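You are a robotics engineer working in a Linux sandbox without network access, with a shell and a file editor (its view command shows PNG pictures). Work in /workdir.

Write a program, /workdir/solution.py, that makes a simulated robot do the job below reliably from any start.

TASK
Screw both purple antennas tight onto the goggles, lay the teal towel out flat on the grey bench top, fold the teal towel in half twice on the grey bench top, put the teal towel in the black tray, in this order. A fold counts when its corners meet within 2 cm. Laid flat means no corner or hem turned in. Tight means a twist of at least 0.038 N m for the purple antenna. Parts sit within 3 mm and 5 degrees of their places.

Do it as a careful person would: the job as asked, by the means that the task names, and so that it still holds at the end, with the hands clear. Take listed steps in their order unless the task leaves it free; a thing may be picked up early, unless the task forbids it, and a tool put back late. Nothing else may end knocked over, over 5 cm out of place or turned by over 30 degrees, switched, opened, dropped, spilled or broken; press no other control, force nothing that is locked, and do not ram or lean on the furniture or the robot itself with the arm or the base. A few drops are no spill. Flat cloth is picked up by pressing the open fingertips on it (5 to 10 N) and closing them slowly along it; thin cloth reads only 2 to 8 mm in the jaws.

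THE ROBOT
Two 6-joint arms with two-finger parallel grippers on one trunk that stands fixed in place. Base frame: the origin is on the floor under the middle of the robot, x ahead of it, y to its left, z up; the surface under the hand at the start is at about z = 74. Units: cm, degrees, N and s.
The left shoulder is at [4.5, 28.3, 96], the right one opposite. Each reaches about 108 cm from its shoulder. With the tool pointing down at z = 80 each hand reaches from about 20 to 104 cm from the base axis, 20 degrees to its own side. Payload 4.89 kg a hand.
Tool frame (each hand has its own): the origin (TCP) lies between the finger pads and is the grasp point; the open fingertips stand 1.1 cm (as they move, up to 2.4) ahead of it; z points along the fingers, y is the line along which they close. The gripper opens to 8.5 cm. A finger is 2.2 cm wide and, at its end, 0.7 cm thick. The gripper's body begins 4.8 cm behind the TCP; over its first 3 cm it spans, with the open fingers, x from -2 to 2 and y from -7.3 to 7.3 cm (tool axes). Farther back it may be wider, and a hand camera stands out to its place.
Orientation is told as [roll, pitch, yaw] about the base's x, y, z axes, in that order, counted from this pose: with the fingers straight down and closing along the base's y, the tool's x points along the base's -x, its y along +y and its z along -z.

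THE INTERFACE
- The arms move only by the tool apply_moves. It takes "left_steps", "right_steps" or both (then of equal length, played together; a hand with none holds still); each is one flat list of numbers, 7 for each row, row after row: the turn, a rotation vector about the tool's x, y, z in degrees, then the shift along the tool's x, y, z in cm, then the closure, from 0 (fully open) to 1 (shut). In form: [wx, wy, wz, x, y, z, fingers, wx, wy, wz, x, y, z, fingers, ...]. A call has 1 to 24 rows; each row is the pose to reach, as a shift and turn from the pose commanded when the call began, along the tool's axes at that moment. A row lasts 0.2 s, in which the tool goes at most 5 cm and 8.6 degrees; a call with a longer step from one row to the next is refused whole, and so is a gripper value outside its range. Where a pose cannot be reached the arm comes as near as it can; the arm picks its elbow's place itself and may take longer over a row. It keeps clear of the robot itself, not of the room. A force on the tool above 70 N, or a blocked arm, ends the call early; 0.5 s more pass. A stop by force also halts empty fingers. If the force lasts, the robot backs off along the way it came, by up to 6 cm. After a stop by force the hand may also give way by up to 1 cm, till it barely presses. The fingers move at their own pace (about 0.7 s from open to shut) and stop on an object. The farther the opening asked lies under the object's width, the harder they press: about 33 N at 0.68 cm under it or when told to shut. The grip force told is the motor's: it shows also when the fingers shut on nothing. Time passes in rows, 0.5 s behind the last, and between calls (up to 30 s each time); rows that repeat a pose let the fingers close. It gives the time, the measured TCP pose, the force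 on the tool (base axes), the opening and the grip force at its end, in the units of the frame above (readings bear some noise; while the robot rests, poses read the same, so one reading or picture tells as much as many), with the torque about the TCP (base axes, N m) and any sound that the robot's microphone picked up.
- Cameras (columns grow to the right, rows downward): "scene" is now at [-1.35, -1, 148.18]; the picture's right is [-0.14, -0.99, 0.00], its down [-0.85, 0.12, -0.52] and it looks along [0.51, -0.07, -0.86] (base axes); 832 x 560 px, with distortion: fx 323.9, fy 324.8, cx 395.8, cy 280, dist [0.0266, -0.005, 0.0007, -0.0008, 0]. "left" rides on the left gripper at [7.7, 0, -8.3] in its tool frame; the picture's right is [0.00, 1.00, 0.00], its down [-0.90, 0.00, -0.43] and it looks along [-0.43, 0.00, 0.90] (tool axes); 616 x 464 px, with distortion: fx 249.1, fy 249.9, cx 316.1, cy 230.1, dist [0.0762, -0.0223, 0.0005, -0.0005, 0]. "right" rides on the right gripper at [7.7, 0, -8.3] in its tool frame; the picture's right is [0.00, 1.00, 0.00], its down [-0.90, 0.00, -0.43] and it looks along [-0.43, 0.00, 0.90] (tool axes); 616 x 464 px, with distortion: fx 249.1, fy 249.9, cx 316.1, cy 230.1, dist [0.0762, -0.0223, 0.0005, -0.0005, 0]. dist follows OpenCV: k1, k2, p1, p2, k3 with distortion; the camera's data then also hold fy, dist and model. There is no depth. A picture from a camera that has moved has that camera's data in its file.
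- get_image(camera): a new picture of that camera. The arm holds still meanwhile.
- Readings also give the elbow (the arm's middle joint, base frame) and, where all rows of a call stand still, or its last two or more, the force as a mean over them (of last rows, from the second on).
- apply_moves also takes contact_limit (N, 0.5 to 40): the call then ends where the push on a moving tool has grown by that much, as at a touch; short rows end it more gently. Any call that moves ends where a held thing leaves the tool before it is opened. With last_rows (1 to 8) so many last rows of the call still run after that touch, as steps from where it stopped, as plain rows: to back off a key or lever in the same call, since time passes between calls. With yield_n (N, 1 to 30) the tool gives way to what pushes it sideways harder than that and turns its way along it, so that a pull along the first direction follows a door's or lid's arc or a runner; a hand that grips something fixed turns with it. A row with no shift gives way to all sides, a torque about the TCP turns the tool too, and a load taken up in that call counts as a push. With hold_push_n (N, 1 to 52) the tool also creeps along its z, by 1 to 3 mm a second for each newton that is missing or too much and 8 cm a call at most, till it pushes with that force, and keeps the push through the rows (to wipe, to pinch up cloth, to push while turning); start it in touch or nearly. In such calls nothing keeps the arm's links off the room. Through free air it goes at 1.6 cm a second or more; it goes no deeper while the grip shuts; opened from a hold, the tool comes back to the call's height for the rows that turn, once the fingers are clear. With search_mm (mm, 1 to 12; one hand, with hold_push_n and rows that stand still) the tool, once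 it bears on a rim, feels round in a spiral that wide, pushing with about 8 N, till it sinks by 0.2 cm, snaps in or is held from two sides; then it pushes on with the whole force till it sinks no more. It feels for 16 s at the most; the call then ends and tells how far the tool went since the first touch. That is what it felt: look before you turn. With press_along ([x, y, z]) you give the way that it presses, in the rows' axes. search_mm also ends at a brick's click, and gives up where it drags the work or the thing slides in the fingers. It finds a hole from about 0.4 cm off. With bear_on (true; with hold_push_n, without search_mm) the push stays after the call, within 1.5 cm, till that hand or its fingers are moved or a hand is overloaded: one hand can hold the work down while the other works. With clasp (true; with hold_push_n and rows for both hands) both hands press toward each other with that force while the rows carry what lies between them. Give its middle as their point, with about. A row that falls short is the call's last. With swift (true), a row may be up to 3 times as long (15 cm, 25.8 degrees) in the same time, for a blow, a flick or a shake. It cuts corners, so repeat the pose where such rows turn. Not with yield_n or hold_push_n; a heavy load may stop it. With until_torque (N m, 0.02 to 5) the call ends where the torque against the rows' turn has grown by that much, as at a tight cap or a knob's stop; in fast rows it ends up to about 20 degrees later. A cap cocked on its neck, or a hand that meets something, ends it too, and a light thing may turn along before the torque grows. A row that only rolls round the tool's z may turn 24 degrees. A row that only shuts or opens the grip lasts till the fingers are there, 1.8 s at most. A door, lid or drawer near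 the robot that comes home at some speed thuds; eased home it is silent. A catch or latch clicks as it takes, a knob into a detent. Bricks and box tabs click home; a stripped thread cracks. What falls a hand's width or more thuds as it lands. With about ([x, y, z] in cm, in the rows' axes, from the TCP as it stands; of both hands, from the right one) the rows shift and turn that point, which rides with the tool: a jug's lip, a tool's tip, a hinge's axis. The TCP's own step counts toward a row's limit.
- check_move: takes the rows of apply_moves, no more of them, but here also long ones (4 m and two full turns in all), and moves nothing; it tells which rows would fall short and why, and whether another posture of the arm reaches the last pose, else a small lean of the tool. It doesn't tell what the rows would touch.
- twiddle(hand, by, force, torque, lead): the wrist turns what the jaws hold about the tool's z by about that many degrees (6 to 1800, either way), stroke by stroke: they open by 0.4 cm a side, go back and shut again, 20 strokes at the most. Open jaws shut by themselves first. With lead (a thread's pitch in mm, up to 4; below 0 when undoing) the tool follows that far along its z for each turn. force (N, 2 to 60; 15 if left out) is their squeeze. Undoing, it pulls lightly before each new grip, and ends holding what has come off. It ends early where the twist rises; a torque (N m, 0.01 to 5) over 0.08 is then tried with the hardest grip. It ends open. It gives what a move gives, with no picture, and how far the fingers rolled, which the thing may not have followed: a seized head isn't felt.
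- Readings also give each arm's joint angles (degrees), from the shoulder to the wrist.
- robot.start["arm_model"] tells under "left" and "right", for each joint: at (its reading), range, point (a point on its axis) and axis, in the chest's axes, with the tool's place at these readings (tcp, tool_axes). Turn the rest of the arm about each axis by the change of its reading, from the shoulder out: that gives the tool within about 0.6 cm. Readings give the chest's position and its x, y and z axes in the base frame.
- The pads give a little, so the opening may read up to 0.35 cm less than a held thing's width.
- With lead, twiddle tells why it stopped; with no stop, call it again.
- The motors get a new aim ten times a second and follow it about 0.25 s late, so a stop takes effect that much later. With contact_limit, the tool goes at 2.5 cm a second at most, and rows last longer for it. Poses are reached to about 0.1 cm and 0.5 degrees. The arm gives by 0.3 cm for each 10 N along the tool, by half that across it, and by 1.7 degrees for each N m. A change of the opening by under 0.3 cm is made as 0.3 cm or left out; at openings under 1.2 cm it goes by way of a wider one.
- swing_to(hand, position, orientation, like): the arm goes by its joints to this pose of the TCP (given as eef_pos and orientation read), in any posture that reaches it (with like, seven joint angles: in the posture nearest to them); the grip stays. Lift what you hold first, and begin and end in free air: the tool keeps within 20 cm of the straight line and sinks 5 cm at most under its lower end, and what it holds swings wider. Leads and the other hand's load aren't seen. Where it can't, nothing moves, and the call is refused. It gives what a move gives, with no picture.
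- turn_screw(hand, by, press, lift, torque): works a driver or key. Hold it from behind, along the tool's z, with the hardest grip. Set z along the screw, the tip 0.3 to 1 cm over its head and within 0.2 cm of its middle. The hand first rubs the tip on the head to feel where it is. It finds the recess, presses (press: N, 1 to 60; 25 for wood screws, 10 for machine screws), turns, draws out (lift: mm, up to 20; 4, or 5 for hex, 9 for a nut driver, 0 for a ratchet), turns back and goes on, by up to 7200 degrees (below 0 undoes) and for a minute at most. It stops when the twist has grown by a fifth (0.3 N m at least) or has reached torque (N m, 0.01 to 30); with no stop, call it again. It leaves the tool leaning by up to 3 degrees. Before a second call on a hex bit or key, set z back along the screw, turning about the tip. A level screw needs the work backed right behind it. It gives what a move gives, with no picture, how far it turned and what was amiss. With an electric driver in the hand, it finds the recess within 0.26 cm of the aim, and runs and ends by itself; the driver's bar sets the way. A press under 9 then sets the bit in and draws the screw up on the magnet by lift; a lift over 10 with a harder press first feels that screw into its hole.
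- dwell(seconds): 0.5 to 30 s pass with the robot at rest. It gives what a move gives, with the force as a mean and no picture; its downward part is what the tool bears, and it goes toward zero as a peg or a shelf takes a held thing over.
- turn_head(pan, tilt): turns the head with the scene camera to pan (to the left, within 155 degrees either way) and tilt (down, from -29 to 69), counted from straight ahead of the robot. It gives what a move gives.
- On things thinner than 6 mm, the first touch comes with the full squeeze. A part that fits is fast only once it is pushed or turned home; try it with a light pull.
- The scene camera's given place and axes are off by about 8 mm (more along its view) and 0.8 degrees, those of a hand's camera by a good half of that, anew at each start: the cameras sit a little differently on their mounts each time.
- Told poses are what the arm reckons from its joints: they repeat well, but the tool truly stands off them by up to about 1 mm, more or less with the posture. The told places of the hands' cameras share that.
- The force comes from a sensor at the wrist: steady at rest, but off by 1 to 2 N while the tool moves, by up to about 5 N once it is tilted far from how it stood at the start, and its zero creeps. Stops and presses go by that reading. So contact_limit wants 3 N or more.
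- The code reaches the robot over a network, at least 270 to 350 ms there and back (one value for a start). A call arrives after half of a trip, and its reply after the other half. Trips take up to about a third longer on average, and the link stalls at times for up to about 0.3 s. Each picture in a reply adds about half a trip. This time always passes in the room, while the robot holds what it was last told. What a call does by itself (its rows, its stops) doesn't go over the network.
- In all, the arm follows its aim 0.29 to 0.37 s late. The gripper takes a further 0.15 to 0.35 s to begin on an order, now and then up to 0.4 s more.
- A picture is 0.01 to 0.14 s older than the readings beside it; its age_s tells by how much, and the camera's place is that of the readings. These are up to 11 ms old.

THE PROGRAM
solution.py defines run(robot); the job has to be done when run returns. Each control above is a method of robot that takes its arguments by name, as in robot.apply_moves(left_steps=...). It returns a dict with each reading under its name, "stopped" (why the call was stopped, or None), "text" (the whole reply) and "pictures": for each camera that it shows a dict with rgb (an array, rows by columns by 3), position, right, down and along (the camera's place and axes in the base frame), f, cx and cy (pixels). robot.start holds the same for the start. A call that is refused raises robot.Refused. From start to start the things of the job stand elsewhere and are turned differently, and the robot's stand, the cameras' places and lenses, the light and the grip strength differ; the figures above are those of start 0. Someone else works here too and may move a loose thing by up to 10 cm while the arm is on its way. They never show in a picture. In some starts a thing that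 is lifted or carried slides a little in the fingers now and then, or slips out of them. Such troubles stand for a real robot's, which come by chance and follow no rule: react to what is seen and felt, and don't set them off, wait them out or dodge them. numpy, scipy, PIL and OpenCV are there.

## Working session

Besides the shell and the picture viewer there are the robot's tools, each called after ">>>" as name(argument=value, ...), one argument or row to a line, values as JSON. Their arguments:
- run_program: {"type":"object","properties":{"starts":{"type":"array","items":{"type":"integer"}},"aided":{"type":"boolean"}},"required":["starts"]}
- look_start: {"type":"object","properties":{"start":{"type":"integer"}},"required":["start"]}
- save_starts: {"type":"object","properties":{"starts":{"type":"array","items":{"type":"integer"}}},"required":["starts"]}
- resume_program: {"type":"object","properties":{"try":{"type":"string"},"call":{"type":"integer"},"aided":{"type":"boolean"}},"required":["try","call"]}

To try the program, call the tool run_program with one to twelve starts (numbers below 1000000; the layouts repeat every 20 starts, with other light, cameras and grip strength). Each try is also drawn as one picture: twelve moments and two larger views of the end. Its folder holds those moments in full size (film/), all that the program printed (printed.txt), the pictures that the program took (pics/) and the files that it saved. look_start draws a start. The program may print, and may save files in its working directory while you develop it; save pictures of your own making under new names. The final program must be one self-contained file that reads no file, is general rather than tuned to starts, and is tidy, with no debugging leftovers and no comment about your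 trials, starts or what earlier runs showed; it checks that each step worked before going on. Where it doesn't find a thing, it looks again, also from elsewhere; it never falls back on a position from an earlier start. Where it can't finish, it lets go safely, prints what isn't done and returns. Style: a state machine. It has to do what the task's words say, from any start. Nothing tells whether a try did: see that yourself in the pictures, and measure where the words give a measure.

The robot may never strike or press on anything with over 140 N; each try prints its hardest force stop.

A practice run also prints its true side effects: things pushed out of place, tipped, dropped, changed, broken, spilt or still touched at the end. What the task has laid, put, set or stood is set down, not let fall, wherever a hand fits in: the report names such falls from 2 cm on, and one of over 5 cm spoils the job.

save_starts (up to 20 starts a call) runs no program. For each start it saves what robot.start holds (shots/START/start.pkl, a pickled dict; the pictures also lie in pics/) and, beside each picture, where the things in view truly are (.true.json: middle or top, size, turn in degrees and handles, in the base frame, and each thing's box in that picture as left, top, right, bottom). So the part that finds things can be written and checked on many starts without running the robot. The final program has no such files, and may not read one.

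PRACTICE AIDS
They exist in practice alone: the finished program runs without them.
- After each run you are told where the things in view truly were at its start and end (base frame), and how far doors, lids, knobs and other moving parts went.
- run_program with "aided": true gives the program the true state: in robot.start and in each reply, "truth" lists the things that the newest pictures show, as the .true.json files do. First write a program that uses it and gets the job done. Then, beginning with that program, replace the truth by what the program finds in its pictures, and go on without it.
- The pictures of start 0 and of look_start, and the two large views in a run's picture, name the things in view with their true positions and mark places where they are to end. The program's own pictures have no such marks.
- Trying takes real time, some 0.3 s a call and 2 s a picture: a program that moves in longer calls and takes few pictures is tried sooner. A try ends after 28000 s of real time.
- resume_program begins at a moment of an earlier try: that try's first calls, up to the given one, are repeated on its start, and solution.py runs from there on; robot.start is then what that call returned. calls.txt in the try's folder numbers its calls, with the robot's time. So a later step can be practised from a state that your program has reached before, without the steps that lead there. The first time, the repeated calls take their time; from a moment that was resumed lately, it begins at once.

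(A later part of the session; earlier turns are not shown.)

```bash
cd /workdir; cat src/g_towel.py
```

```text
# ---------------------------------------------------------------- handling the towel

def fingertips_at(spot, axes, opening, order=None):
    """The pose whose lowest fingertip edge stands at a spot; order is the opening asked, if another."""
    edge = -PAD_HALF_WIDTH * np.sign(axes[2, 0]) * (abs(axes[2, 0]) > 0.1)
    return Pose(spot - axes @ (edge, 0.0, tip_length(opening)), axes, opening if order is None else order)


class TowelWork:
    """Pinches, hangs, lays, folds and stows the towel in the free lane of the bench."""

    def __init__(self, arms, site):
        self.arms, self.site = arms, site
        self.span, self.lean, self.yaws = 0.0, 0.0, {}

    def height(self, clearance):
        """The TCP's height at which shut fingertips stand this far over the bench."""
        return self.site.z + TIP_SHUT + clearance

    def shut_at(self, hand, place, clearance, yaw):
        return self.arms.upright(hand, at(place, self.height(clearance)), yaw, 0.0)

    def park(self, hand):
        return {hand: Pose(at(self.site.parking[hand], self.site.z + 30), attitude(), JAW_MAX)}

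    def look(self, place, height=38.0, hand=LEFT):
        """See the whole towel from above."""
        for _ in range(3):
            above = self.arms.upright(hand, at(place - (3.0, 0.0), self.site.z + height), 0.0, JAW_MAX)
            self.arms.move({hand: above, **self.park(RIGHT if hand == LEFT else LEFT)})
            towel = Towel(self.arms.view(hand), self.site.z + CLOTH)
            if towel.whole and norm(towel.middle - place) < 12.0:
                break
            place = towel.middle
        log("LOOK", towel.middle.round(1), tw(self.arms))  # dev
        return towel

    def confirm(self, hands):
        if not all(self.arms.holds(hand) for hand in hands):
            raise Setback("the towel is not in the fingers")

    # Pinching.

    def press(self, places, axes, opening, thickness, push=6.5):
        """Set the open fingertips down at these places till they bear; returns the spots they then aim at."""
        arms = self.arms
        spots = {hand: at(place, self.site.z + thickness) for hand, place in places.items()}

        def descend(rise):
            rows = arms.paths({hand: fingertips_at(spots[hand] + rise * UP, axes[hand], opening) for hand in spots}, 3.0)
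            if arms.play({hand: poses + poses[-1:] * 2 for hand, poses in rows.items()}):
                raise Setback("the fingers met something on their way down")
            return {hand: arms.force(hand)[2] for hand in spots}

        arms.move({hand: fingertips_at(spots[hand] + 9.0 * UP, axes[hand], opening) for hand in spots})
        free = descend(4.0)
        for _ in range(8):
            lacking = {hand: push - force + free[hand] for hand, force in descend(0.0).items()}
            log("  press", ["%.2f %.1f" % (spots[h][2] - 74, push - lacking[h]) for h in spots])  # dev
            if all(-3.5 < lack < 1.8 for lack in lacking.values()):
                return spots
            for hand, lack in lacking.items():
                spots[hand] = spots[hand] - np.clip(0.05 * lack, -1.0, 0.4) * UP
        raise Setback("the fingers found no footing")

    def gather(self, spots, axes, opening):
        """Shut the pressed fingers slowly, drawing back as they lengthen, and lift what they have gathered."""
        arms = self.arms
        for _ in range(4):
            widths = [*np.arange(max(map(arms.width, spots)) - 0.45, 1.2, -0.45), *[0.0] * 5]
            rolls = [0.1 * (-1) ** k for k in range(len(widths) - 1)] + [0.0]
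            if not arms.play({hand: [fingertips_at(spot + 0.22 * (width == 0) * UP, axes[hand] @ turn(UP, roll), before, width)
                                     for before, width, roll in zip([opening] + widths, widths, rolls)]
                              for hand, spot in spots.items()}):
                break
        for _ in range(3):
            if not arms.play({hand: [arms.aim[hand].but(shift=rise * UP, opening=0.0) for rise in (1.0, 2.5)]
                              for hand in spots}):
                break
        arms.note(arms.reading, list(spots))

    def pinch_axes(self, hand, corner, yaw, lean):
        """Tool axes with both fingertips level, leaning by this much or by as little more as the arm needs."""
        low, high = (at(corner.tip + corner.inward, self.site.z + rise) for rise in (2.0, 13.0))
        for more in sorted(range(-30, 31, 5), key=abs):
            axes = attitude(yaw, lean + more, yaw if heading(yaw) @ corner.inward > 0 else yaw + 180.0)
            if self.arms.reaches(hand, high, axes) and self.arms.cramped(hand, low, axes) <= 0:
                return axes
        return self.arms.upright(hand, low if self.arms.cramped(hand, low) > 0 else high, yaw, 0.0).axes

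    def pinch(self, corners, yaws, layers, bites, leans=None, aside=0.0):
        """Look at each corner from close by and pinch it up; a hand that misses tries again.

        For a deep bite the fingers land on the bare bench beside the tip and slide in, so that no layer stays behind.
        """
        arms, corners, leans = self.arms, dict(corners), leans or {}
        opening = min(2 * max(bites.values()) + 3.8, JAW_MAX)
        for attempt in range(3):
            hands = [hand for hand in corners if not self.arms.holds(hand)]
            if not hands:
                break
            if attempt:
                self.release(hands)
            above = {hand: at(corners[hand].tip + corners[hand].inward, self.site.z + 13) for hand in hands}
            axes = {hand: self.pinch_axes(hand, corners[hand], yaws[hand], leans.get(hand, 0)) for hand in hands}
            arms.move({hand: Pose(above[hand], axes[hand], opening) for hand in hands})
            places, slides = {}, {}
            for hand in hands:
                corner = Towel(arms.view(hand), self.site.z + min(layers, 3) * CLOTH).corner_near(corners[hand], 4.0)
                depth = bites[hand] + 0.3 * (corner.angle < 75) + 0.2 * (axes[hand][2, 2] > -0.98) + 0.5 * attempt
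                corners[hand], slides[hand] = corner, (depth - 0.6) * (bites[hand] > 1.8) * corner.inward
                places[hand] = corner.tip + depth * corner.inward - slides[hand] + (hand == RIGHT) * aside
            spots = self.press(places, axes, opening, 0.0, 6.5 if layers == 1 else 4.5)
            if any(slide.any() for slide in slides.values()):
                spots = {hand: spot + at(slides[hand], 0.0) for hand, spot in spots.items()}
                arms.move({hand: fingertips_at(spots[hand], axes[hand], opening) for hand in hands}, step=0.5)
            self.gather(spots, axes, opening)
            for h in hands: c = corners[h]; d = min(np.array(tw(arms)[0]) - arms.aim[h].position, key=norm); log("PQ", h, attempt, layers, "ang %.0f w %.2f along %.1f lat %.1f z %.1f" % (c.angle, arms.width(h), d[:2] @ c.inward, np.cross(c.inward, d[:2]), d[2]), "t", arms.reading["t"])  # dev
        self.confirm(corners)
        return corners

    def drag(self, hand, place, shift, yaw):
        """Bear lightly on the folded towel at a place and slide it."""
        arms = self.arms
        above = arms.upright(hand, at(place, self.site.z + 12.0), yaw, 2.5)
        arms.move({hand: above})
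        arms.move({hand: fingertips_at(at(place, self.site.z + 5.0), above.axes, 2.5)})
        arms.play(arms.paths({hand: fingertips_at(at(place, self.site.z + 1.2), above.axes, 2.5)}, 0.3), contact_limit=3.0)
        arms.rest(hands=[hand]); log("  drag z %.1f" % arms.aim[hand].position[2], arms.force(hand))  # dev
        end = arms.upright(hand, arms.aim[hand].position + at(shift, 0.0), yaw, 2.5)
        arms.move({hand: end}, step=0.8)
        arms.move({hand: end.but(shift=12 * UP)})

    def release(self, hands, opening=4.5):
        self.arms.jaws(dict.fromkeys(hands, opening), rows=3)
        self.arms.move({hand: self.arms.aim[hand].but(shift=12 * UP) for hand in hands})

    # Carrying with both hands.

    def link_hands(self):
        """From now on both hands keep their span and turn with the line between them."""
        _, line, self.span = self.line()
        self.lean = 0.0
        self.yaws = {hand: self.arms.yaw(hand) - line for hand in HANDS}

    def line(self):
        """The middle between the hands, the azimuth from the right to the left one, and their span."""
        left, right = (self.arms.aim[hand].position for hand in HANDS)
        return (left + right) / 2, azimuth(left - right), norm((left - right)[:2])

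    def tauten(self, length, stride=0.5):
        """Part the hands until the hem between them is just straight."""
        arms, pulls = self.arms, []
        middle, line, span = self.line()
        for self.span in np.arange(min(span, length - 0.5) - 0.2, length + 0.3, stride):
            self.carry([(middle[:2], middle[2] - self.height(0.0), line, self.lean)])
            pulls.append((arms.force(RIGHT) - arms.force(LEFT))[:2] @ heading(line) / 2)
            if pulls[-1] > min(pulls) + 1.0:
                self.span -= 0.4
                break
        log("TAUT", "%.1f -> %.1f" % (span, self.span), np.round(pulls, 1), [arms.width(h) for h in HANDS])  # dev

    def carry(self, stations, step=3.5):
        """Lead the linked hands through stations: middle (x, y), clearance, the line's azimuth, a forward lean."""
        middle, line, _ = self.line()
        last, goals = np.array([*middle, line, self.lean]), {hand: [] for hand in HANDS}
        for place, clearance, line, *lean in stations:
            self.lean = sum(lean)
            station = np.array([*place, self.height(clearance), last[3] + wrap(line - last[3]), self.lean])
            for q in np.linspace(last, station, 2 + int(abs(station[3] - last[3]) / 15))[1:]:
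                for hand in HANDS:
                    position, yaw = q[:3] + at(SIDE[hand] * self.span / 2 * heading(q[3]), 0.0), q[3] + self.yaws[hand]
                    goals[hand].append(Pose(position, attitude(yaw, q[4], q[3] - 90.0), 0.0) if q[4] > 0
                                       else self.arms.upright(hand, position, yaw, 0.0))
            last = station
        self.arms.move(goals, step)
        self.confirm(HANDS)

    def take_edge(self, corners, later_middle):
        """Pinch two corners that will hang side by side, the right hand's on the right."""
        turning = wrap(90.0 - azimuth(corners[LEFT].tip - corners[RIGHT].tip))
        half = norm(corners[LEFT].tip - corners[RIGHT].tip) / 2
        yaws = {}
        for hand, corner in corners.items():
            later = later_middle + (0.0, SIDE[hand] * half)
            yaws[hand] = azimuth(corner.inward)
            if abs(self.arms.wrist_turn(hand, later, yaws[hand] + turning)) > 110:
                yaws[hand] = self.arms.easier_yaw(hand, corner.tip, yaws[hand], later, turning)
        self.pinch(corners, yaws, 1, dict.fromkeys(HANDS, 0.6))
        self.link_hands()

    # Spreading.

    def free_corner(self, towel):
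        """The most corner-like tip of a heap that the left hand can take without touching anything else."""
        def merit(corner):
            return min(self.site.clearance(corner.tip), 12.0) - abs(corner.angle - 85.0) / 15.0

        corners = [corner for corner in towel.corners()
                   if self.arms.reaches(LEFT, at(corner.tip, self.height(3.0))) and self.site.clearance(corner.tip) > 5.0]
        if not corners:
            raise Setback("no corner of the towel can be reached")
        return max(corners, key=merit)

    def draw_out(self, corner, layers, bite):
        """Hang the towel from a corner and lay it along the lane; returns its far end and how far off that is."""
        arms, site = self.arms, self.site
        start, lane = np.array([site.near + 2.0, site.right - 3.0]), 68.0
        way = heading(lane)
        turning = wrap(lane + 180.0 - azimuth(corner.inward))
        yaw = arms.easier_yaw(LEFT, corner.tip, azimuth(corner.inward), start + 30 * way, turning)
        corner = self.pinch({LEFT: corner}, {LEFT: yaw}, layers, {LEFT: bite})[LEFT]
        arms.move({LEFT: [self.shut_at(LEFT, corner.tip + (0.0, 4.0), 24.0, yaw),
                          self.shut_at(LEFT, start + 6 * way, 50.0, yaw + turning),
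                          self.shut_at(LEFT, start, 56.0, yaw + turning)]})
        self.confirm([LEFT])
        arms.move({LEFT: [self.shut_at(LEFT, start + run * way, clearance, yaw + turning)
                          for run, clearance in ((16.0, 49.0), (32.0, 37.0), (62.0, 7.0), (68.0, 2.0))]}, step=4.0)
        self.confirm([LEFT])
        arms.move({RIGHT: arms.upright(RIGHT, at(start + 18 * way, site.z + 24.0), lane, JAW_MAX)})
        towel, held = Towel(arms.view(RIGHT), site.z + CLOTH), arms.aim[LEFT].position[:2]
        tail = max(towel.corners(), key=lambda c: norm(c.tip - held), default=None)
        if tail is None:
            raise Setback("the towel's far end is not in view")
        log("TAIL", tail.tip.round(1), "%.0f %.0f len %.1f" % (tail.angle, azimuth(tail.inward), norm(tail.tip - held)), tw(arms))  # dev
        return tail, norm(tail.tip - held)

    def lay_diagonal(self, tail):
        """With one corner in the left hand, take the opposite one and lay the towel out between them."""
        arms, site = self.arms, self.site
        self.pinch({RIGHT: tail}, {RIGHT: azimuth(tail.inward)}, 1, {RIGHT: 0.8})
        self.link_hands()
        end = np.array([site.near + 1.0, site.right])
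        line = next((line for line in range(90, 55, -5)
                     if arms.reaches(RIGHT, at(end + (TOWEL_SHORT + 1) * heading(line - 56), self.height(2.0)))), 60)
        middle, back = end + 25 * heading(line), heading(line - 90)
        self.carry([(middle + 16 * back, 27.0, line), (middle + 32 * back, 25.0, line)], step=4.5)
        self.tauten(np.hypot(TOWEL_LONG, TOWEL_SHORT) - 1.5, 1.2)
        self.carry([(middle + run * back, clearance, line) for run, clearance in ((25, 19), (6, 4), (0, 0.7))])
        self.release(HANDS)

    def open_heap(self, towel):
        """Work from any tip of a heap to two opposite corners, and lay the towel out between those."""
        corner = self.free_corner(towel)
        for attempt in range(3):
            if attempt:
                self.release([LEFT])
                self.arms.move(self.park(RIGHT))
            corner, length = self.draw_out(corner, *((1, 0.8) if attempt else (2, 1.5)))
            if length > (45.0 if attempt else 48.0):
                break
        self.lay_diagonal(corner)

    def lay_flat(self, first, second):
        """Hang the towel from the corners of a long hem and draw it onto the bench."""
        site = self.site
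        outward = first.tip[1] < second.tip[1]
        corners = {RIGHT: first, LEFT: second} if outward else {LEFT: first, RIGHT: second}
        way = np.array([1.0 if outward else -1.0, 0.0])
        end = np.array([max(site.near, site.front + 11.0) + TOWEL_SHORT if outward else site.near + 1.0,
                        site.right + TOWEL_LONG / 2])
        start = end - (TOWEL_SHORT + 9) * way
        self.take_edge(corners, start)
        middle, line, _ = self.line()
        self.carry([(middle[:2], 12.0, line), (start + 8 * way, TOWEL_SHORT + 6, 90), (start, TOWEL_SHORT + 2, 90)], 4.5)
        self.tauten(TOWEL_LONG)
        self.carry([(start + 12 * way, TOWEL_SHORT - 4, 90), (end - 5 * way, 4.0, 90), (end, 0.5, 90)], step=3.0)
        self.release(HANDS)

    # Folding.

    def fold_once(self, towel):
        """Hang the towel from a short hem, drape it onto the bench and bring that hem back onto the other one.

        Returns the place of the corners that then lie at the left.
        """
        arms, site, frame = self.arms, self.site, towel.frame()
        k, ahead = right_end(frame, TOWEL_LONG), np.array([1.0, 0.0])
        start = np.array([max(site.front - 2.0, 40.0), max(site.right - 3.0, 4.5) + TOWEL_SHORT / 2])
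        rep = Rep2(arms, 1)  # dev
        self.take_edge({LEFT: corner_of(frame, k), RIGHT: corner_of(frame, k + 1)}, start)
        middle, line, _ = self.line()
        self.carry([(middle[:2] + 3 * heading(line - 90), 14.0, line), (start + 6 * ahead, TOWEL_LONG + 4, 90),
                    (start, TOWEL_LONG + 2, 90)], step=4.5)
        self.tauten(TOWEL_SHORT)
        self.carry([(start + run * ahead, clearance, 90)
                    for run, clearance in ((6, TOWEL_LONG - 6), (28, 23), (42, 17), (24, 12), (19, 9))])
        tips = {hand: Towel(arms.view(hand), site.z + CLOTH).corner_near(
            Corner(start + (9.0, SIDE[hand] * TOWEL_SHORT / 2), (1.0, -SIDE[hand])), 9.0).tip for hand in HANDS}
        line = azimuth(tips[LEFT] - tips[RIGHT])
        back = heading(line - 90)
        self.span += 0.5
        end = tips[LEFT] + (P["s"] - self.span / 2) * heading(line) - 0.1 * back
        self.carry([(end + run * back, clearance, line) for run, clearance in ((4, 5), (1.2, 2.1), (0, 0.6))], step=1.5)
        self.release(HANDS)
        rep("FOLD1", tips[LEFT])  # dev
        return tips[LEFT]

    def fold_again(self, towel):
        """Drape the halved towel from its right end in the same way, this time from far to near and back.

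        The hands lean while it hangs, so that both layers hang equally low. Returns the place of the four corners.
        """
        arms, site, frame = self.arms, self.site, towel.frame()
        k, back, bite, lean = right_end(frame, TOWEL_SHORT), np.array([-1.0, 0.0]), P["bite"], P["lean"]
        corners = {RIGHT: corner_of(frame, k), LEFT: corner_of(frame, k + 1)}
        yaws = {RIGHT: azimuth(corners[RIGHT].inward), LEFT: azimuth(-corners[LEFT].inward)}
        start = np.array([max(site.front + 30.0, 68.0), max(site.right + 9.0, 14.0)])
        way = unit(frame[k - 1] - frame[k]); self.rep = rep = Rep(arms, frame[k - 1], way, heading(azimuth(way) - 90)); rep("START")  # dev
        self.pinch(corners, yaws, 2, {RIGHT: bite, LEFT: 1.2}, leans={RIGHT: 15}, aside=0.4 * unit(frame[k - 1] - frame[k]))
        rep("GRIP")  # dev
        middle, line, span = self.line()
        arms.move({hand: [Pose(middle + turn(UP, angle) @ (arms.aim[hand].position - middle) + at(run * heading(line + 90), rise),
                               turn(UP, angle) @ arms.aim[hand].axes, 0.0) for angle, run, rise in ((8, 2, 8), (35, 6, 17))]
                   for hand in HANDS}, step=3.5)
        self.link_hands()
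        self.carry([(start + 7 * back + (0, 3), 25.0, 70, 0.3 * lean), (start + 4 * back, TOWEL_SHORT + 4, 90, lean),
                    (start, TOWEL_SHORT + 2, 90, lean)], step=3.5)
        self.tauten(span + 1.2)
        rep.o, rep.w, rep.a = start - (0, self.span / 2), -back, np.array([0, 1.0]); rep("HANG")  # dev
        self.carry([(start + run * back, clearance, 90, share * lean) for run, clearance, share in (
            (4, TOWEL_SHORT - 4, 1.0), (14, 20, 1.0), (21, 15, 0.6), (26, 12, 0.2), (17, 9.5, 0.0), (13, 7, 0.0))], step=2.5)
        rep("UNDER")  # dev
        tips = {hand: Towel(arms.view(hand), site.z + 2 * CLOTH).corner_near(
            Corner(start + (-6.0, SIDE[hand] * TOWEL_LONG / 4), (-1.0, -SIDE[hand])), 7.0).tip for hand in HANDS}
        line = azimuth(tips[LEFT] - tips[RIGHT])
        back = heading(line + 90)
        end = tips[RIGHT] + (0.7 * bite + self.span / 2) * heading(line) + (0.7 * bite - 0.2) * back
        log("  under", (tips[LEFT] - start).round(1), (tips[RIGHT] - start).round(1), "span %.1f" % self.span); rep.o = tips[RIGHT]  # dev
        self.carry([(end + run * back, clearance, line) for run, clearance in ((4, 5.6), (1.2, 2.7), (0, 1.2))], step=1.5)
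        rep("LAID")  # dev
        self.release(HANDS, 2 * bite + 3.0)
        rep("FOLD2")  # dev
        return tips[RIGHT]

    # Stowing.

    def stow(self, towel, near):
        """Pinch all four corners, carry the towel by them and draw it into the tray."""
        arms, site, frame = self.arms, self.site, towel.frame()
        k = int(np.argmin(np.linalg.norm(frame - near, axis=1)))
        corner, bite = towel.corner_near(corner_of(frame, k), 6.0), P["depth"]
        long_side = max(frame[(k + 1) % 4] - frame[k], frame[k - 1] - frame[k], key=norm)
        body = frame.mean(axis=0) - corner.tip - bite * corner.inward
        arms.move(self.park(LEFT))
        turning = wrap(site.tray_heading + 180.0 - azimuth(long_side))
        end = site.tray - turn(UP, turning)[:2, :2] @ body + 1.5 * heading(site.tray_heading)
        trail, length = heading(azimuth(body) + turning), 2 * norm(body) + bite
        start, outward = end + length * trail, azimuth(-corner.inward)
        yaw = min((outward, outward + 180.0), key=lambda yaw: max(
            abs(arms.wrist_turn(RIGHT, place, yaw + turned)) for place, turned in ((corner.tip, 0.0), (start, turning), (end, turning))))
        grip = self.pinch({RIGHT: corner}, {RIGHT: yaw}, 4, {RIGHT: bite})[RIGHT].tip + bite * corner.inward
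        self.rep("SGRIP")  # dev

        def leaning(place, clearance, lean, turned=turning):
            poses = (fingertips_at(at(place, site.z + clearance), attitude(yaw + turned, tilt, outward + turned), 0.0)
                     for tilt in range(lean, 0, -5))
            return next((pose for pose in poses if arms.reaches(RIGHT, pose.position, pose.axes) and arms.cramped(RIGHT, pose.position, pose.axes) < 0),
                        None) or self.shut_at(RIGHT, place, clearance, yaw + turned)

        arms.move({RIGHT: [leaning(grip + run * body, clearance, lean, share * turning) for run, clearance, lean, share in (
            (0.1, 6, 20, 0.0), (0.35, 14, 40, 0.2), (0.5, 24, 55, 0.6), (0.4, length + 11, 70, 1.0))]}, step=3.0)
        self.rep("HANG")  # dev
        arms.move({RIGHT: [leaning(start - 2 * trail, length + 11, 70), leaning(start, length + 2, 70)]}, step=3.5)
        self.confirm([RIGHT])
        arms.move({RIGHT: [leaning(start - 6 * trail, length - 5, 70), leaning(end + 6 * trail, 8, 35),
                           leaning(end + 1.5 * trail, 3, 0), leaning(end, 0.9, 0)]}, step=2.5)
        inward = heading(outward + turning + 180.0)
        self.rep.o = end - bite * inward; self.rep.w, self.rep.a = heading(azimuth(self.rep.w) + turning), heading(azimuth(self.rep.a) + turning); self.rep("STOWED")  # dev
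        arms.jaws({RIGHT: 7.0}, rows=4)
        arms.move({RIGHT: [arms.aim[RIGHT].but(shift=5 * UP), arms.upright(RIGHT, at(end, site.z + 16), yaw + turning, JAW_MAX)]})
        return Corner(end - bite * inward, inward)

    def square_up(self, corner):
        """Slide the towel into the tray's corner, where the walls bring its four corners level."""
        site = self.site
        tip = Towel(self.arms.view(RIGHT), site.z + 2.0).corner_near(corner, 6.0).tip
        nook = site.tray - np.sign(corner.inward) * (14.0, 10.5)
        self.rep.o = nook; self.rep("NOOK")  # dev
        place = tip + 7.0 * corner.inward
        self.drag(RIGHT, place, nook - tip - P["push"] * corner.inward, self.arms.easier_yaw(RIGHT, place, 0.0))
        self.rep("JIG"); self.arms.view(RIGHT)  # dev
```

```bash
cd /workdir; cat dev/e40.py; cat src/d_cloth.py
```

```text
class WB(TowelWork):
    def fold_once(self, towel):
        arms, site, frame = self.arms, self.site, towel.frame()
        k = min((k for k in range(4) if sides_of(frame)[k] > 36), key=lambda k: frame[k, 0] + frame[(k + 1) % 4, 0])
        ahead = np.array([1.0, 0.0])
        start = np.array([max(site.front + 2.0, 40.0), site.right + TOWEL_LONG / 2])
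        rep = Rep2(arms, 1)
        self.take_edge({LEFT: corner_of(frame, k), RIGHT: corner_of(frame, k + 1)}, start)
        middle, line, _ = self.line()
        self.carry([(middle[:2] + 3 * heading(line - 90), 14.0, line), (start + 6 * ahead, TOWEL_SHORT + 4, 90),
                    (start, TOWEL_SHORT + 2, 90)], step=4.5)
        self.tauten(TOWEL_LONG)
        self.carry([(start + run * ahead, clearance, 90)
                    for run, clearance in ((4, TOWEL_SHORT - 4), (18, 16.5), (28, 12), (18, 9.5), (14, 7.5))], step=3.0)
        rep("UNDER", start)
        tips = {hand: Towel(arms.view(hand), site.z + CLOTH).corner_near(
            Corner(start + (6.5, SIDE[hand] * TOWEL_LONG / 2), (1.0, -SIDE[hand])), 8.0).tip for hand in HANDS}
        line = azimuth(tips[LEFT] - tips[RIGHT])
        back = heading(line - 90)
        end = tips[LEFT] + (P["s"] - self.span / 2) * heading(line) - 0.1 * back
        self.carry([(end + run * back, clearance, line) for run, clearance in ((4, 4.5), (1.2, 2.1), (0, 0.6))], step=1.5)
        self.release(HANDS)
        rep("FOLD1", end)
        return end + 7 * back

    splay = dict.fromkeys(HANDS, 0.0)

    def link_hands(self):
        super().link_hands(); self.splay = dict.fromkeys(HANDS, 0.0)

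    def carry(self, stations, step=3.5):
        middle, line, _ = self.line()
        last, goals = np.array([*middle, line]), {hand: [] for hand in HANDS}
        for place, clearance, line, *_ in stations:
            station = np.array([*place, self.height(clearance), last[3] + wrap(line - last[3])])
            for q in np.linspace(last, station, 2 + int(abs(station[3] - last[3]) / 15))[1:]:
                for hand in HANDS:
                    position = q[:3] + at(SIDE[hand] * self.span / 2 * heading(q[3]), 0.0)
                    pose = self.arms.upright(hand, position, q[3] + self.yaws[hand], 0.0)
                    goals[hand].append(pose.but(axes=turn(at(heading(q[3] + 90), 0.0), SIDE[hand] * self.splay[hand]) @ pose.axes))
            last = station
        self.arms.move(goals, step)
        self.confirm(HANDS)

    def fold_again(self, towel):
        arms, site, frame = self.arms, self.site, towel.frame()
        k, ahead, bite = right_end(frame, TOWEL_LONG), np.array([1.0, 0.0]), P["bite"]
        loose, creased = corner_of(frame, k), corner_of(frame, k + 1)
        way = unit(frame[k - 1] - frame[k]); across = heading(azimuth(way) - 90)
        self.rep = rep = Rep(arms, frame[k - 1], way, across); rep("START")
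        arms.move({RIGHT: arms.upright(RIGHT, at(creased.tip + (7, -12), site.z + 20), azimuth(creased.inward), 6.0)})
        self.pinch({LEFT: loose}, {LEFT: azimuth(loose.inward)}, 2, {LEFT: bite})
        held = arms.aim[LEFT]
        axes = turn(at(way, 0.0), -26.0) @ held.axes
        arms.move({LEFT: held.but(held.position + TIP_SHUT * (held.axes - axes)[:, 2] - 0.8 * UP, axes)})
        self.pinch({RIGHT: creased}, {RIGHT: azimuth(creased.inward)}, 2, {RIGHT: 1.0}, leans={RIGHT: 10})
        rep("GRIP")
        self.link_hands(); self.splay = dict.fromkeys(HANDS, 12.0)
        middle, line, span = self.line()
        self.span = span - 0.6
        start = np.array([max(site.front + 6.0, 40.0), max(site.right + 6.0, 10.0)])
        self.carry([(middle[:2] + 3 * heading(line - 90), 14.0, line), (start + 8 * ahead + (0, 4), TOWEL_LONG + 4, 90),
                    (start, TOWEL_LONG + 3, 90)], step=4.0)
        self.tauten(span + 1.0)
        rep.o, rep.w, rep.a = start + (0, self.span / 2), ahead, np.array([0, -1.0]); rep("HANG"); arms.view("scene")
        self.carry([(start + run * ahead, clearance, 90)
                    for run, clearance in ((6, TOWEL_LONG - 6), (28, 23), (41, 17), (24, 12.5), (19, 9.5))])
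        rep("UNDER")
        tips = {hand: Towel(arms.view(hand), site.z + 2 * CLOTH).corner_near(
            Corner(start + (9.0, SIDE[hand] * TOWEL_SHORT / 4), (1.0, -SIDE[hand])), 8.0).tip for hand in HANDS}
        line = azimuth(tips[LEFT] - tips[RIGHT])
        back = heading(line - 90)
        end = tips[LEFT] - (0.7 * bite - 0.5 + self.span / 2) * heading(line) + 0.7 * bite * back
        log("  under", (tips[LEFT] - start).round(1), (tips[RIGHT] - start).round(1), "span %.1f" % self.span); rep.o = tips[LEFT]
        self.carry([(end + run * back, clearance, line) for run, clearance in ((4, 5.6), (1.2, 2.7), (0, 1.2))], step=1.5)
        rep("LAID")
        arms.jaws({LEFT: 2 * bite + 2.0, RIGHT: 4.5}, rows=3)
        arms.move({hand: arms.aim[hand].but(shift=-12 * arms.aim[hand].axes[:, 2]) for hand in HANDS})
        rep("FOLD2")
        return tips[LEFT]

    def stow(self, towel, near):
        """Pinch all four corners, carry the towel by them and draw it into the tray."""
        arms, site, frame = self.arms, self.site, towel.frame()
        k = int(np.argmin(np.linalg.norm(frame - near, axis=1)))
        corner, bite = towel.corner_near(corner_of(frame, k), 6.0), P["depth"]
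        long_side = max(frame[(k + 1) % 4] - frame[k], frame[k - 1] - frame[k], key=norm)
        body = frame.mean(axis=0) - corner.tip - bite * corner.inward
        if not arms.reaches(RIGHT, at(corner.tip + 1.0, site.z + 13.0)):
            shift = np.array([min(0.0, max(site.near + 3.0, 48.0) - corner.tip[0]), -8.0])
            self.drag(LEFT, frame.mean(axis=0), shift, azimuth(long_side) + 90.0)
            corner.tip += shift
            self.rep.o = self.rep.o + shift; self.rep("DRAG")  # dev
        arms.move(self.park(LEFT))
        turning = wrap(site.tray_heading - azimuth(long_side))
        end = site.tray - turn(UP, turning)[:2, :2] @ body + 1.5 * heading(site.tray_heading)
        trail, length = heading(azimuth(body) + turning), 2 * norm(body) + bite
        start, outward = end + length * trail, azimuth(-corner.inward)
        yaw = min((outward, outward + 180.0), key=lambda yaw: max(
            abs(arms.wrist_turn(RIGHT, place, yaw + turned)) for place, turned in ((corner.tip, 0.0), (start, turning), (end, turning))))
        grip = self.pinch({RIGHT: corner}, {RIGHT: yaw}, 4, {RIGHT: bite})[RIGHT].tip + bite * corner.inward
        self.rep("SGRIP")  # dev

        def leaning(place, clearance, lean, turned=turning):
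            poses = (fingertips_at(at(place, site.z + clearance), attitude(yaw + turned, tilt, outward + turned), 0.0)
                     for tilt in range(lean, 0, -5))
            return next((pose for pose in poses if arms.reaches(RIGHT, pose.position, pose.axes)),
                        None) or self.shut_at(RIGHT, place, clearance, yaw + turned)

        arms.move({RIGHT: [leaning(grip + shift, clearance, lean, 0.0) for shift, clearance, lean in (
            ((-1, 0), 6, 25), ((-3, -2), 14, 50), ((-3, -6), 24, 70), ((-1, -10), length + 11, 70))]}, step=3.0)
        self.rep("HANG")  # dev
        arms.move({RIGHT: [leaning(start - 2 * trail, length + 11, 70), leaning(start, length + 2, 70)]}, step=3.5)
        self.confirm([RIGHT])
        arms.move({RIGHT: [leaning(start - 6 * trail, length - 5, 70), leaning(end + 6 * trail, 8, 35),
                           leaning(end + 1.5 * trail, 3, 0), leaning(end, 0.9, 0)]}, step=2.5)
        inward = heading(outward + turning + 180.0)
        self.rep.o = end - bite * inward; self.rep.w, self.rep.a = heading(azimuth(self.rep.w) + turning), heading(azimuth(self.rep.a) + turning); self.rep("STOWED")  # dev
        arms.jaws({RIGHT: 7.0}, rows=4)
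        arms.move({RIGHT: [arms.aim[RIGHT].but(shift=5 * UP), arms.upright(RIGHT, at(end, site.z + 16), yaw + turning, JAW_MAX)]})
        return Corner(end - bite * inward, inward)

def recover(A, W):
    hs = [h for h in HANDS if W.holds(h)]
    if hs:
        dx = max(0.0, W.site.near + 18 - min(A.aim[h].position[0] for h in hs))
        A.play(A.paths({h: [A.upright(h, at(A.aim[h].position + (dx, 0, 0), z), A.yaw(h), 0) for z in (max(A.aim[h].position[2], 90), 79)] for h in hs}, 3))
    A.jaws(dict.fromkeys(HANDS, 5)); A.play(A.paths({h: A.aim[h].but(at(A.aim[h].position, max(95, A.aim[h].position[2]))) for h in HANDS}, 4))
def run(robot):
    global P
    A = Arms(robot); s0 = robot.start
    VAR = [3, 10, 11, 13, 15, 16, 17, 9, 1, 0, 7, 6].index(layout(s0))
    P = dict(s=(-0.3, 0.5)[VAR // 6], bite=(2.0, 1.5)[VAR % 2], depth=3.8, push=1.0)
    site = TrueSite(s0); W = WB(A, site); log("variant", VAR, P, site.near, site.right)
    calib(A, LEFT); calib(A, RIGHT)
    place = np.array(things(s0, "teal towel")[0]["centre"][:2]); stage = 0; lays = 0; fails = 0; by_hem = False
    for it in range(16):
        try:
            if A.reading["t"] > 240 and stage == 0: print("slow"); return
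            t = W.look(place); f = t.frame(); place = np.array([site.near + 15, site.right + 22])
            log("STATE", stage, "t %.0f" % A.reading["t"], "sides", sides_of(f).round(1), "misfit %.1f creased %.1f area %.0f" % (t.misfit(f), t.creased(f), t.area), [round(h[0], 2) for h in t.long_hems()])
            if stage == 1:
                goal = W.fold_again(t); place = goal + (11, -7); stage = 2; continue
            if stage == 2:
                if A.reading["t"] < 250: W.stow(t, goal); W.rep("END"); A.view(RIGHT)
                print("done", VAR); return
            if t.lies_flat() or (lays >= 2 and t.area > 1240):
                place = W.fold_once(t); stage = 1; continue
            if t.area > 1100 and lays < 3: W.lay_flat(*t.soundest_hem()); lays += 1; by_hem = False; continue
            hems = [h for h in t.long_hems() if h[0] > 0.6]
            if hems and not by_hem and lays < 3:
                best = max(hems, key=lambda h: h[0] - 0.01 * (abs(h[1].angle - 90) + abs(h[2].angle - 90)))
                W.lay_flat(best[1], best[2]); lays += 1; by_hem = True; continue
            by_hem = False; lays = 0; W.open_heap(t)
        except Setback as e:
            log("SETBACK", e, brief(A, LEFT), brief(A, RIGHT)); A.view("scene"); fails += 1
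            if fails > 2 or stage: print("setback", stage, str(e)[:40]); return
            recover(A, W)


# ---------------------------------------------------------------- seeing the towel

class Corner:
    """A tip of the towel's outline, with the way into the cloth."""

    def __init__(self, tip, inward, angle=90.0):
        self.tip, self.inward, self.angle = np.array(tip, float), unit(inward), angle


class Towel:
    """What one picture shows of the towel as it lies at a height."""

    SPACING = 0.1

    def __init__(self, view, z):
        self.view, self.z = view, z
        paint = cv2.morphologyEx(view.paint("teal").astype(np.uint8), cv2.MORPH_CLOSE, np.ones((3, 3), np.uint8))
        paint = cv2.GaussianBlur(cv2.morphologyEx(paint, cv2.MORPH_OPEN, np.ones((3, 3), np.uint8)) * 255, (0, 0), 0.9)
        fine = cv2.resize(paint, None, fx=3, fy=3, interpolation=cv2.INTER_LINEAR) > 175
        contours = cv2.findContours(fine.astype(np.uint8), cv2.RETR_EXTERNAL, cv2.CHAIN_APPROX_NONE)[0]
        contours = [c for c in contours if cv2.contourArea(c) > 2000]
        if not contours:
            raise Setback("the towel is not in view")
        pixels = (max(contours, key=cv2.contourArea)[:, 0] - 1.0) / 3
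        self.whole = bool(np.all(pixels > 2) and np.all(pixels < np.array(paint.shape[::-1]) - 3))
        ring = view.on_plane(pixels, z)
        self.area = cv2.contourArea(ring.astype(np.float32), oriented=True)
        if self.area < 0:
            ring, self.area = ring[::-1], -self.area
        ring = ndimage.gaussian_filter1d(ring, 2.0, axis=0, mode="wrap")
        arc = np.concatenate([[0], np.cumsum(np.minimum(np.linalg.norm(np.diff(ring, axis=0), axis=1), 2.0))])
        even = np.arange(0, arc[-1], self.SPACING)
        self.ring = np.column_stack([np.interp(even, arc, ring[:, 0]), np.interp(even, arc, ring[:, 1])])
        self.middle = (self.ring.min(axis=0) + self.ring.max(axis=0)) / 2

    def distance(self, points):
        """How far points lie from the outline."""
        return spatial.cKDTree(self.ring).query(points)[0]

    def corners(self, chord=4.0):
        """The outline's outward corners."""
        count = int(chord / self.SPACING)
        ahead, behind = np.roll(self.ring, -count, axis=0) - self.ring, np.roll(self.ring, count, axis=0) - self.ring
        first = np.degrees(np.arctan2(ahead[:, 1], ahead[:, 0]))
        angle = (np.degrees(np.arctan2(behind[:, 1], behind[:, 0])) - first) % 360
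        sharpest = angle == ndimage.minimum_filter1d(angle, 2 * count + 1, mode="wrap")
        return [Corner(self.ring[k], heading(first[k] + angle[k] / 2), angle[k])
                for k in np.flatnonzero(sharpest & (angle < 135))]

    def corner_near(self, expected, within=3.0):
        """The tip that points the same way as an expected corner and lies near it."""
        offsets = self.ring - expected.tip
        near = offsets[np.linalg.norm(offsets, axis=1) < within + 3.0]
        if len(near) > 20:
            across = heading(azimuth(expected.inward) + 90)
            depth = near @ expected.inward
            cap = near[depth < depth.min() + 1.2] @ across
            tip = expected.tip + depth.min() * expected.inward + (cap.min() + cap.max()) / 2 * across
            if norm(tip - expected.tip) < within and np.ptp(cap) < 7.0:
                return Corner(tip, expected.inward, expected.angle)
        raise Setback("a corner of the towel is not where it was")

    def frame(self):
        """The corners, anticlockwise, of the four straight sides that fit the outline best."""
        box = cv2.boxPoints(cv2.minAreaRect(self.ring.astype(np.float32))).astype(float)
        if cv2.contourArea(box.astype(np.float32), oriented=True) < 0:
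            box = box[::-1]
        lines = []
        for start, end in zip(box, np.roll(box, -1, axis=0)):
            along, inward = unit(end - start), heading(azimuth(end - start) + 90)
            run, depth = (self.ring - start) @ along / norm(end - start), (self.ring - start) @ inward
            side = (run > 0.15) & (run < 0.85) & (depth < 4.0)
            slope, gap = np.polyfit(run[side], depth[side], 1) if side.sum() > 20 else (0.0, 0.0)
            lines.append((start + gap * inward, end - start + slope * inward))
        return np.array([p + u * np.linalg.solve(np.column_stack([u, -v]), q - p)[0]
                         for (p, u), (q, v) in zip(lines[-1:] + lines[:-1], lines)])

    def misfit(self, frame):
        """How far the outline strays from a frame at the worst, corners included."""
        border = frame.astype(np.float32)
        stray = max(abs(cv2.pointPolygonTest(border, tuple(map(float, p)), True)) for p in self.ring[::5])
        return max(stray, self.distance(frame).max() - 0.3)

    def shade(self, places):
        """How much darker the cloth is at these places than around them."""
        brightness = np.log(self.view.light)
        return sample(ndimage.gaussian_filter(brightness, 4.0) - brightness, self.view.project(raised(places, self.z)))

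    def hem_shows(self, start, end):
        """The share of a line along which a hem shows, as the outline or as a shadow on cloth below."""
        line = start + np.linspace(0.1, 0.9, 40)[:, None] * (end - start)
        strip = line[:, None] + np.linspace(-2.8, 2.8, 29)[:, None] * heading(azimuth(end - start) + 90)
        inside = self.distance(strip) > 0.8
        return float(np.mean(((self.shade(strip) * inside).max(axis=1) > 0.03) | (self.distance(line) < 1.6)))

    def creased(self, frame, margin=2.2):
        """The area within a frame, away from its sides, that the shadows of hems and creases cover."""
        first, second = frame[1] - frame[0], frame[3] - frame[0]
        a, b = np.meshgrid(*(np.arange(margin, norm(side) - margin, 0.25) / norm(side) for side in (first, second)))
        places = frame[0] + a[..., None] * first + b[..., None] * second
        places += (a * b)[..., None] * (frame[2] - frame[1] - second)
        return float(np.sum(self.shade(places) > 0.04)) * 0.25 ** 2

    def lies_as(self, short, long, slack):
        """Whether the outline is that of a smooth rectangle of this size."""
        frame = self.frame()
        sides = np.sort(sides_of(frame))
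        return bool(np.all(np.abs(sides - (short, short, long, long)) < 2 * slack) and self.misfit(frame) < slack)

    def lies_flat(self):
        return (self.lies_as(TOWEL_SHORT, TOWEL_LONG, 1.4) and self.area > 0.95 * TOWEL_SHORT * TOWEL_LONG
                and self.creased(self.frame()) < 2.0)

    def soundest_hem(self):
        """Of a nearly open towel, the corners of the long side that is least cut short."""
        frame = self.frame()
        corners = [corner_of(frame, k) for k in range(4)]
        for corner in corners:
            corner.tip = self.ring[np.argmin(self.ring @ corner.inward)]
        gaps = np.maximum(self.distance(frame), 1.3)
        k = min(range(4), key=lambda k: max(gaps[k], gaps[(k + 1) % 4])
                + 0.5 * abs(norm(corners[k].tip - corners[(k + 1) % 4].tip) - TOWEL_LONG))
        return corners[k], corners[(k + 1) % 4]

    def long_hems(self):
        """Pairs of corners that a long hem joins, the cloth to the left of the way from first to second."""
        corners, hems = self.corners(), []
        for first, second in itertools.permutations(corners, 2):
            way = azimuth(second.tip - first.tip)
            leans = wrap(azimuth(first.inward) - way), wrap(way + 180 - azimuth(second.inward))
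            fits = abs(norm(second.tip - first.tip) - TOWEL_LONG) < 3.5 and all(-5 < lean < 75 for lean in leans)
            if fits and any(c.angle > 75 and abs(lean - c.angle / 2) < 14 for c, lean in zip((first, second), leans)):
                hems.append((self.hem_shows(first.tip, second.tip), first, second))
        return sorted(hems, key=lambda hem: -hem[0])


def sides_of(frame):
    return np.linalg.norm(np.roll(frame, -1, axis=0) - frame, axis=1)


def corner_of(frame, k):
    return Corner(frame[k % 4], unit(frame[(k + 1) % 4] - frame[k % 4]) + unit(frame[(k - 1) % 4] - frame[k % 4]))


def right_end(frame, length):
    """The index of the frame's corner that begins its right-hand end, an end between sides of this length."""
    ends = [k for k in range(4) if abs(sides_of(frame)[k - 1] - length) < 3.5]
    return min(ends, key=lambda k: frame[k, 1] + frame[(k + 1) % 4, 1])
```

```bash
cd /workdir; cat src/b_view.py; cat dev/build.sh
```

```text
# ---------------------------------------------------------------- pictures

# Each paint as a direction in the plane of (log R/G, log B/G), with the spread
# of that direction and the least strength that counts.
PAINTS = {
    "teal": (181.0, 13.0, 0.30),
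    "purple": (61.0, 20.0, 0.40),
    "gold": (-77.0, 10.0, 0.38),
    "wood": (-57.0, 11.0, 0.24),
    "orange": (-40.0, 14.0, 0.50),
}


class View:
    """A picture with its camera; mount corrects the camera's told pose."""

    def __init__(self, picture, mount=None):
        self.rgb = picture["rgb"]
        self.lens = np.array([[picture["f"], 0, picture["cx"]],
                              [0, picture.get("fy", picture["f"]), picture["cy"]], [0, 0, 1.0]])
        self.dist = np.array(picture.get("dist", np.zeros(5)), float)
        told = np.column_stack([picture["right"], picture["down"], picture["along"]])
        self.axes = Rotation.from_matrix(told).as_matrix()
        self.position = np.array(picture["position"], float)
        if mount is not None:
            self.position = self.position + self.axes @ mount[:3]
            self.axes = self.axes @ Rotation.from_rotvec(mount[3:], degrees=True).as_matrix()
        smooth = cv2.GaussianBlur(self.rgb.astype(np.float32), (0, 0), 0.8) + 6.0
        self.light = smooth.mean(axis=2)
        self.chroma = np.log(smooth[..., [0, 2]] / smooth[..., 1:2])
        grey = (np.linalg.norm(self.chroma, axis=2) < 0.25) & (self.light > 55) & (self.light < 235)
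        self.grey = 120.0
        if grey.sum() > 2000:
            self.chroma -= np.median(self.chroma[grey], axis=0)
            self.grey = float(np.median(self.light[grey]))

    def pixels(self, in_camera):
        """Pixels of points given in the camera's own axes."""
        depth = np.maximum(in_camera[..., 2], 1e-3)
        x, y = in_camera[..., 0] / depth, in_camera[..., 1] / depth
        k1, k2, p1, p2, k3 = self.dist
        r2 = np.minimum(x * x + y * y, 3.5)
        gain = 1 + r2 * (k1 + r2 * (k2 + r2 * k3))
        u = x * gain + 2 * p1 * x * y + p2 * (r2 + 2 * x * x)
        v = y * gain + 2 * p2 * x * y + p1 * (r2 + 2 * y * y)
        return np.stack([u, v], axis=-1) * np.diag(self.lens)[:2] + self.lens[:2, 2]

    def project(self, points):
        return self.pixels((np.asarray(points, float) - self.position) @ self.axes)

    def rays(self, pixels):
        flat = cv2.undistortPoints(np.array(pixels, float).reshape(-1, 1, 2), self.lens, self.dist)
        return np.column_stack([flat.reshape(-1, 2), np.ones(len(flat))]) @ self.axes.T

    def on_plane(self, pixels, z):
        """The places (x, y) at height z that these pixels show."""
        rays = self.rays(pixels)
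        reach = (z - self.position[2]) / np.minimum(rays[:, 2:], -1e-3)
        return (self.position + rays * reach)[:, :2]

    def paint(self, name):
        direction, spread, least = PAINTS[name]
        a, b = self.chroma[..., 0], self.chroma[..., 1]
        off = np.abs(wrap(np.degrees(np.arctan2(b, a)) - direction))
        return (off < spread) & (np.hypot(a, b) > least) & (self.light > 0.2 * self.grey)

    def spots(self, name, least=3, last_row=CLEAR_ROWS):
        """The middle pixel of each patch of a paint."""
        mask = cv2.morphologyEx(self.paint(name).astype(np.uint8), cv2.MORPH_CLOSE, np.ones((3, 3), np.uint8))
        contours = cv2.findContours(mask, cv2.RETR_EXTERNAL, cv2.CHAIN_APPROX_SIMPLE)[0]
        moments = [cv2.moments(cv2.convexHull(contour)) for contour in contours]
        middles = [np.array([m["m10"], m["m01"]]) / m["m00"] for m in moments if m["m00"] >= least]
        return [middle for middle in middles if middle[1] < last_row]

    def places(self, name, z):
        """Where the patches of a paint lie if they are at this height."""
        return [self.on_plane(spot, z)[0] for spot in self.spots(name)]

    def look_up(self, image, places, z):
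        """The values of an image at places of this height; nan where those are out of sight."""
        pixels = self.project(raised(places, z))
        in_sight = np.all((pixels >= 0) & (pixels < (self.light.shape[1] - 1, CLEAR_ROWS)), axis=-1)
        return np.where(in_sight, sample(image.astype(np.float32), pixels), np.nan)

    def blackness(self):
        return np.clip((0.62 - self.light / self.grey) / 0.2, 0.0, 1.0) * (np.linalg.norm(self.chroma, axis=2) < 0.3)

    def clutter(self):
        """Where something other than the bare bench shows."""
        return (np.linalg.norm(self.chroma, axis=2) > 0.2) | (self.light < 0.45 * self.grey) | (self.light > 1.45 * self.grey)


def grid(middle, half, cell):
    ticks = np.arange(-half, half + cell / 2, cell)
    return middle + np.stack(np.meshgrid(ticks, ticks, indexing="ij"), axis=-1)


def sightings(views, name):
    """The points at which the lines of sight to patches of a paint meet, one line from each of two views."""
    points = []
    for spots in itertools.product(*(view.spots(name, 25) for view in views)):
        across = [np.eye(3) - np.outer(*[unit(view.rays(spot)[0])] * 2) for view, spot in zip(views, spots)]
        point = np.linalg.solve(sum(across), sum(part @ view.position for part, view in zip(across, views)))
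        if norm(across[0] @ (point - views[0].position)) < 0.6:
            points.append(point)
    return points


def sample(image, pixels):
    """Values of an image between its pixels."""
    return ndimage.map_coordinates(image, [pixels[..., 1], pixels[..., 0]], order=1, mode="nearest")


def pad_outline(opening):
    """Points on the rims of the two open pads, with the way out of the pad, in the tool frame."""
    points, outward = [], []
    for y in (-opening / 2, opening / 2):
        for x in np.linspace(-0.75, 0.75, 10):
            points.append((x, y, TIP_OPEN))
            outward.append((0, 0, 1))
        for z in np.linspace(TIP_OPEN - 3.3, TIP_OPEN - 0.5, 10):
            points += [(-PAD_HALF_WIDTH, y, z), (PAD_HALF_WIDTH, y, z)]
            outward += [(-1, 0, 0), (1, 0, 0)]
    return np.array(points, float), np.array(outward, float)


def fit_mount(view, tcp, axes, opening):
    """The hand camera's mounting error (shift, turn) from where it sees the pads; also the fit's contrast."""
    points, outward = pad_outline(opening)
    rim = (points @ axes.T + tcp - view.position) @ view.axes
    beyond = rim + 0.01 * outward @ axes.T @ view.axes
    along = view.pixels(rim + 0.01 * np.cross(outward, (0, 1, 0)) @ axes.T @ view.axes) - view.pixels(rim)
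    normal = np.stack([-along[:, 1], along[:, 0]], axis=1) / np.linalg.norm(along, axis=1, keepdims=True)
    normal *= np.sign(np.sum(normal * (view.pixels(beyond) - view.pixels(rim)), axis=1))[:, None]

    def contrast(pixels, image, step):
        inside, outside = sample(image, pixels - step * normal), sample(image, pixels + step * normal)
        return (outside - inside) / (outside + inside)

    steps = np.arange(-1.5, 1.51, 0.1)
    shifts = np.stack(np.meshgrid(steps[3:-3], steps[3:-3], steps, indexing="ij"), axis=-1).reshape(-1, 3)
    scores = np.minimum(contrast(view.pixels(rim - shifts[:, None]), view.light, 2.5), 0.3).mean(axis=1)
    mount = np.concatenate([shifts[np.argmax(scores)], np.zeros(3)])

    def seen(m):
        return view.pixels((rim - m[:3]) @ Rotation.from_rotvec(m[3:], degrees=True).as_matrix())

    offsets = np.arange(-4.0, 4.01, 0.1)
    for _ in range(2):
        probes = seen(mount) + offsets[:, None, None] * normal
        slope = sample(view.light, probes + normal) - sample(view.light, probes - normal)
        edges = probes[np.argmax(slope, axis=0), np.arange(len(rim))]
        mount = optimize.least_squares(
            lambda m: np.concatenate([np.sum((seen(m) - edges) * normal, axis=1) / 0.3, m[3:] / (0.15, 0.15, 0.5)]),
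            mount, loss="soft_l1").x
    misfit = np.abs(np.sum((seen(mount) - edges) * normal, axis=1))
    return mount, float(np.mean(misfit < 0.8))

#!/bin/bash
# build.sh experiment.py... : library + dev helpers + experiment
cd /workdir; cat src/[a-y]_*.py dev/util.py $(for f in "$@"; do echo dev/$f; done) > solution.py; python3 -m py_compile solution.py; date
```

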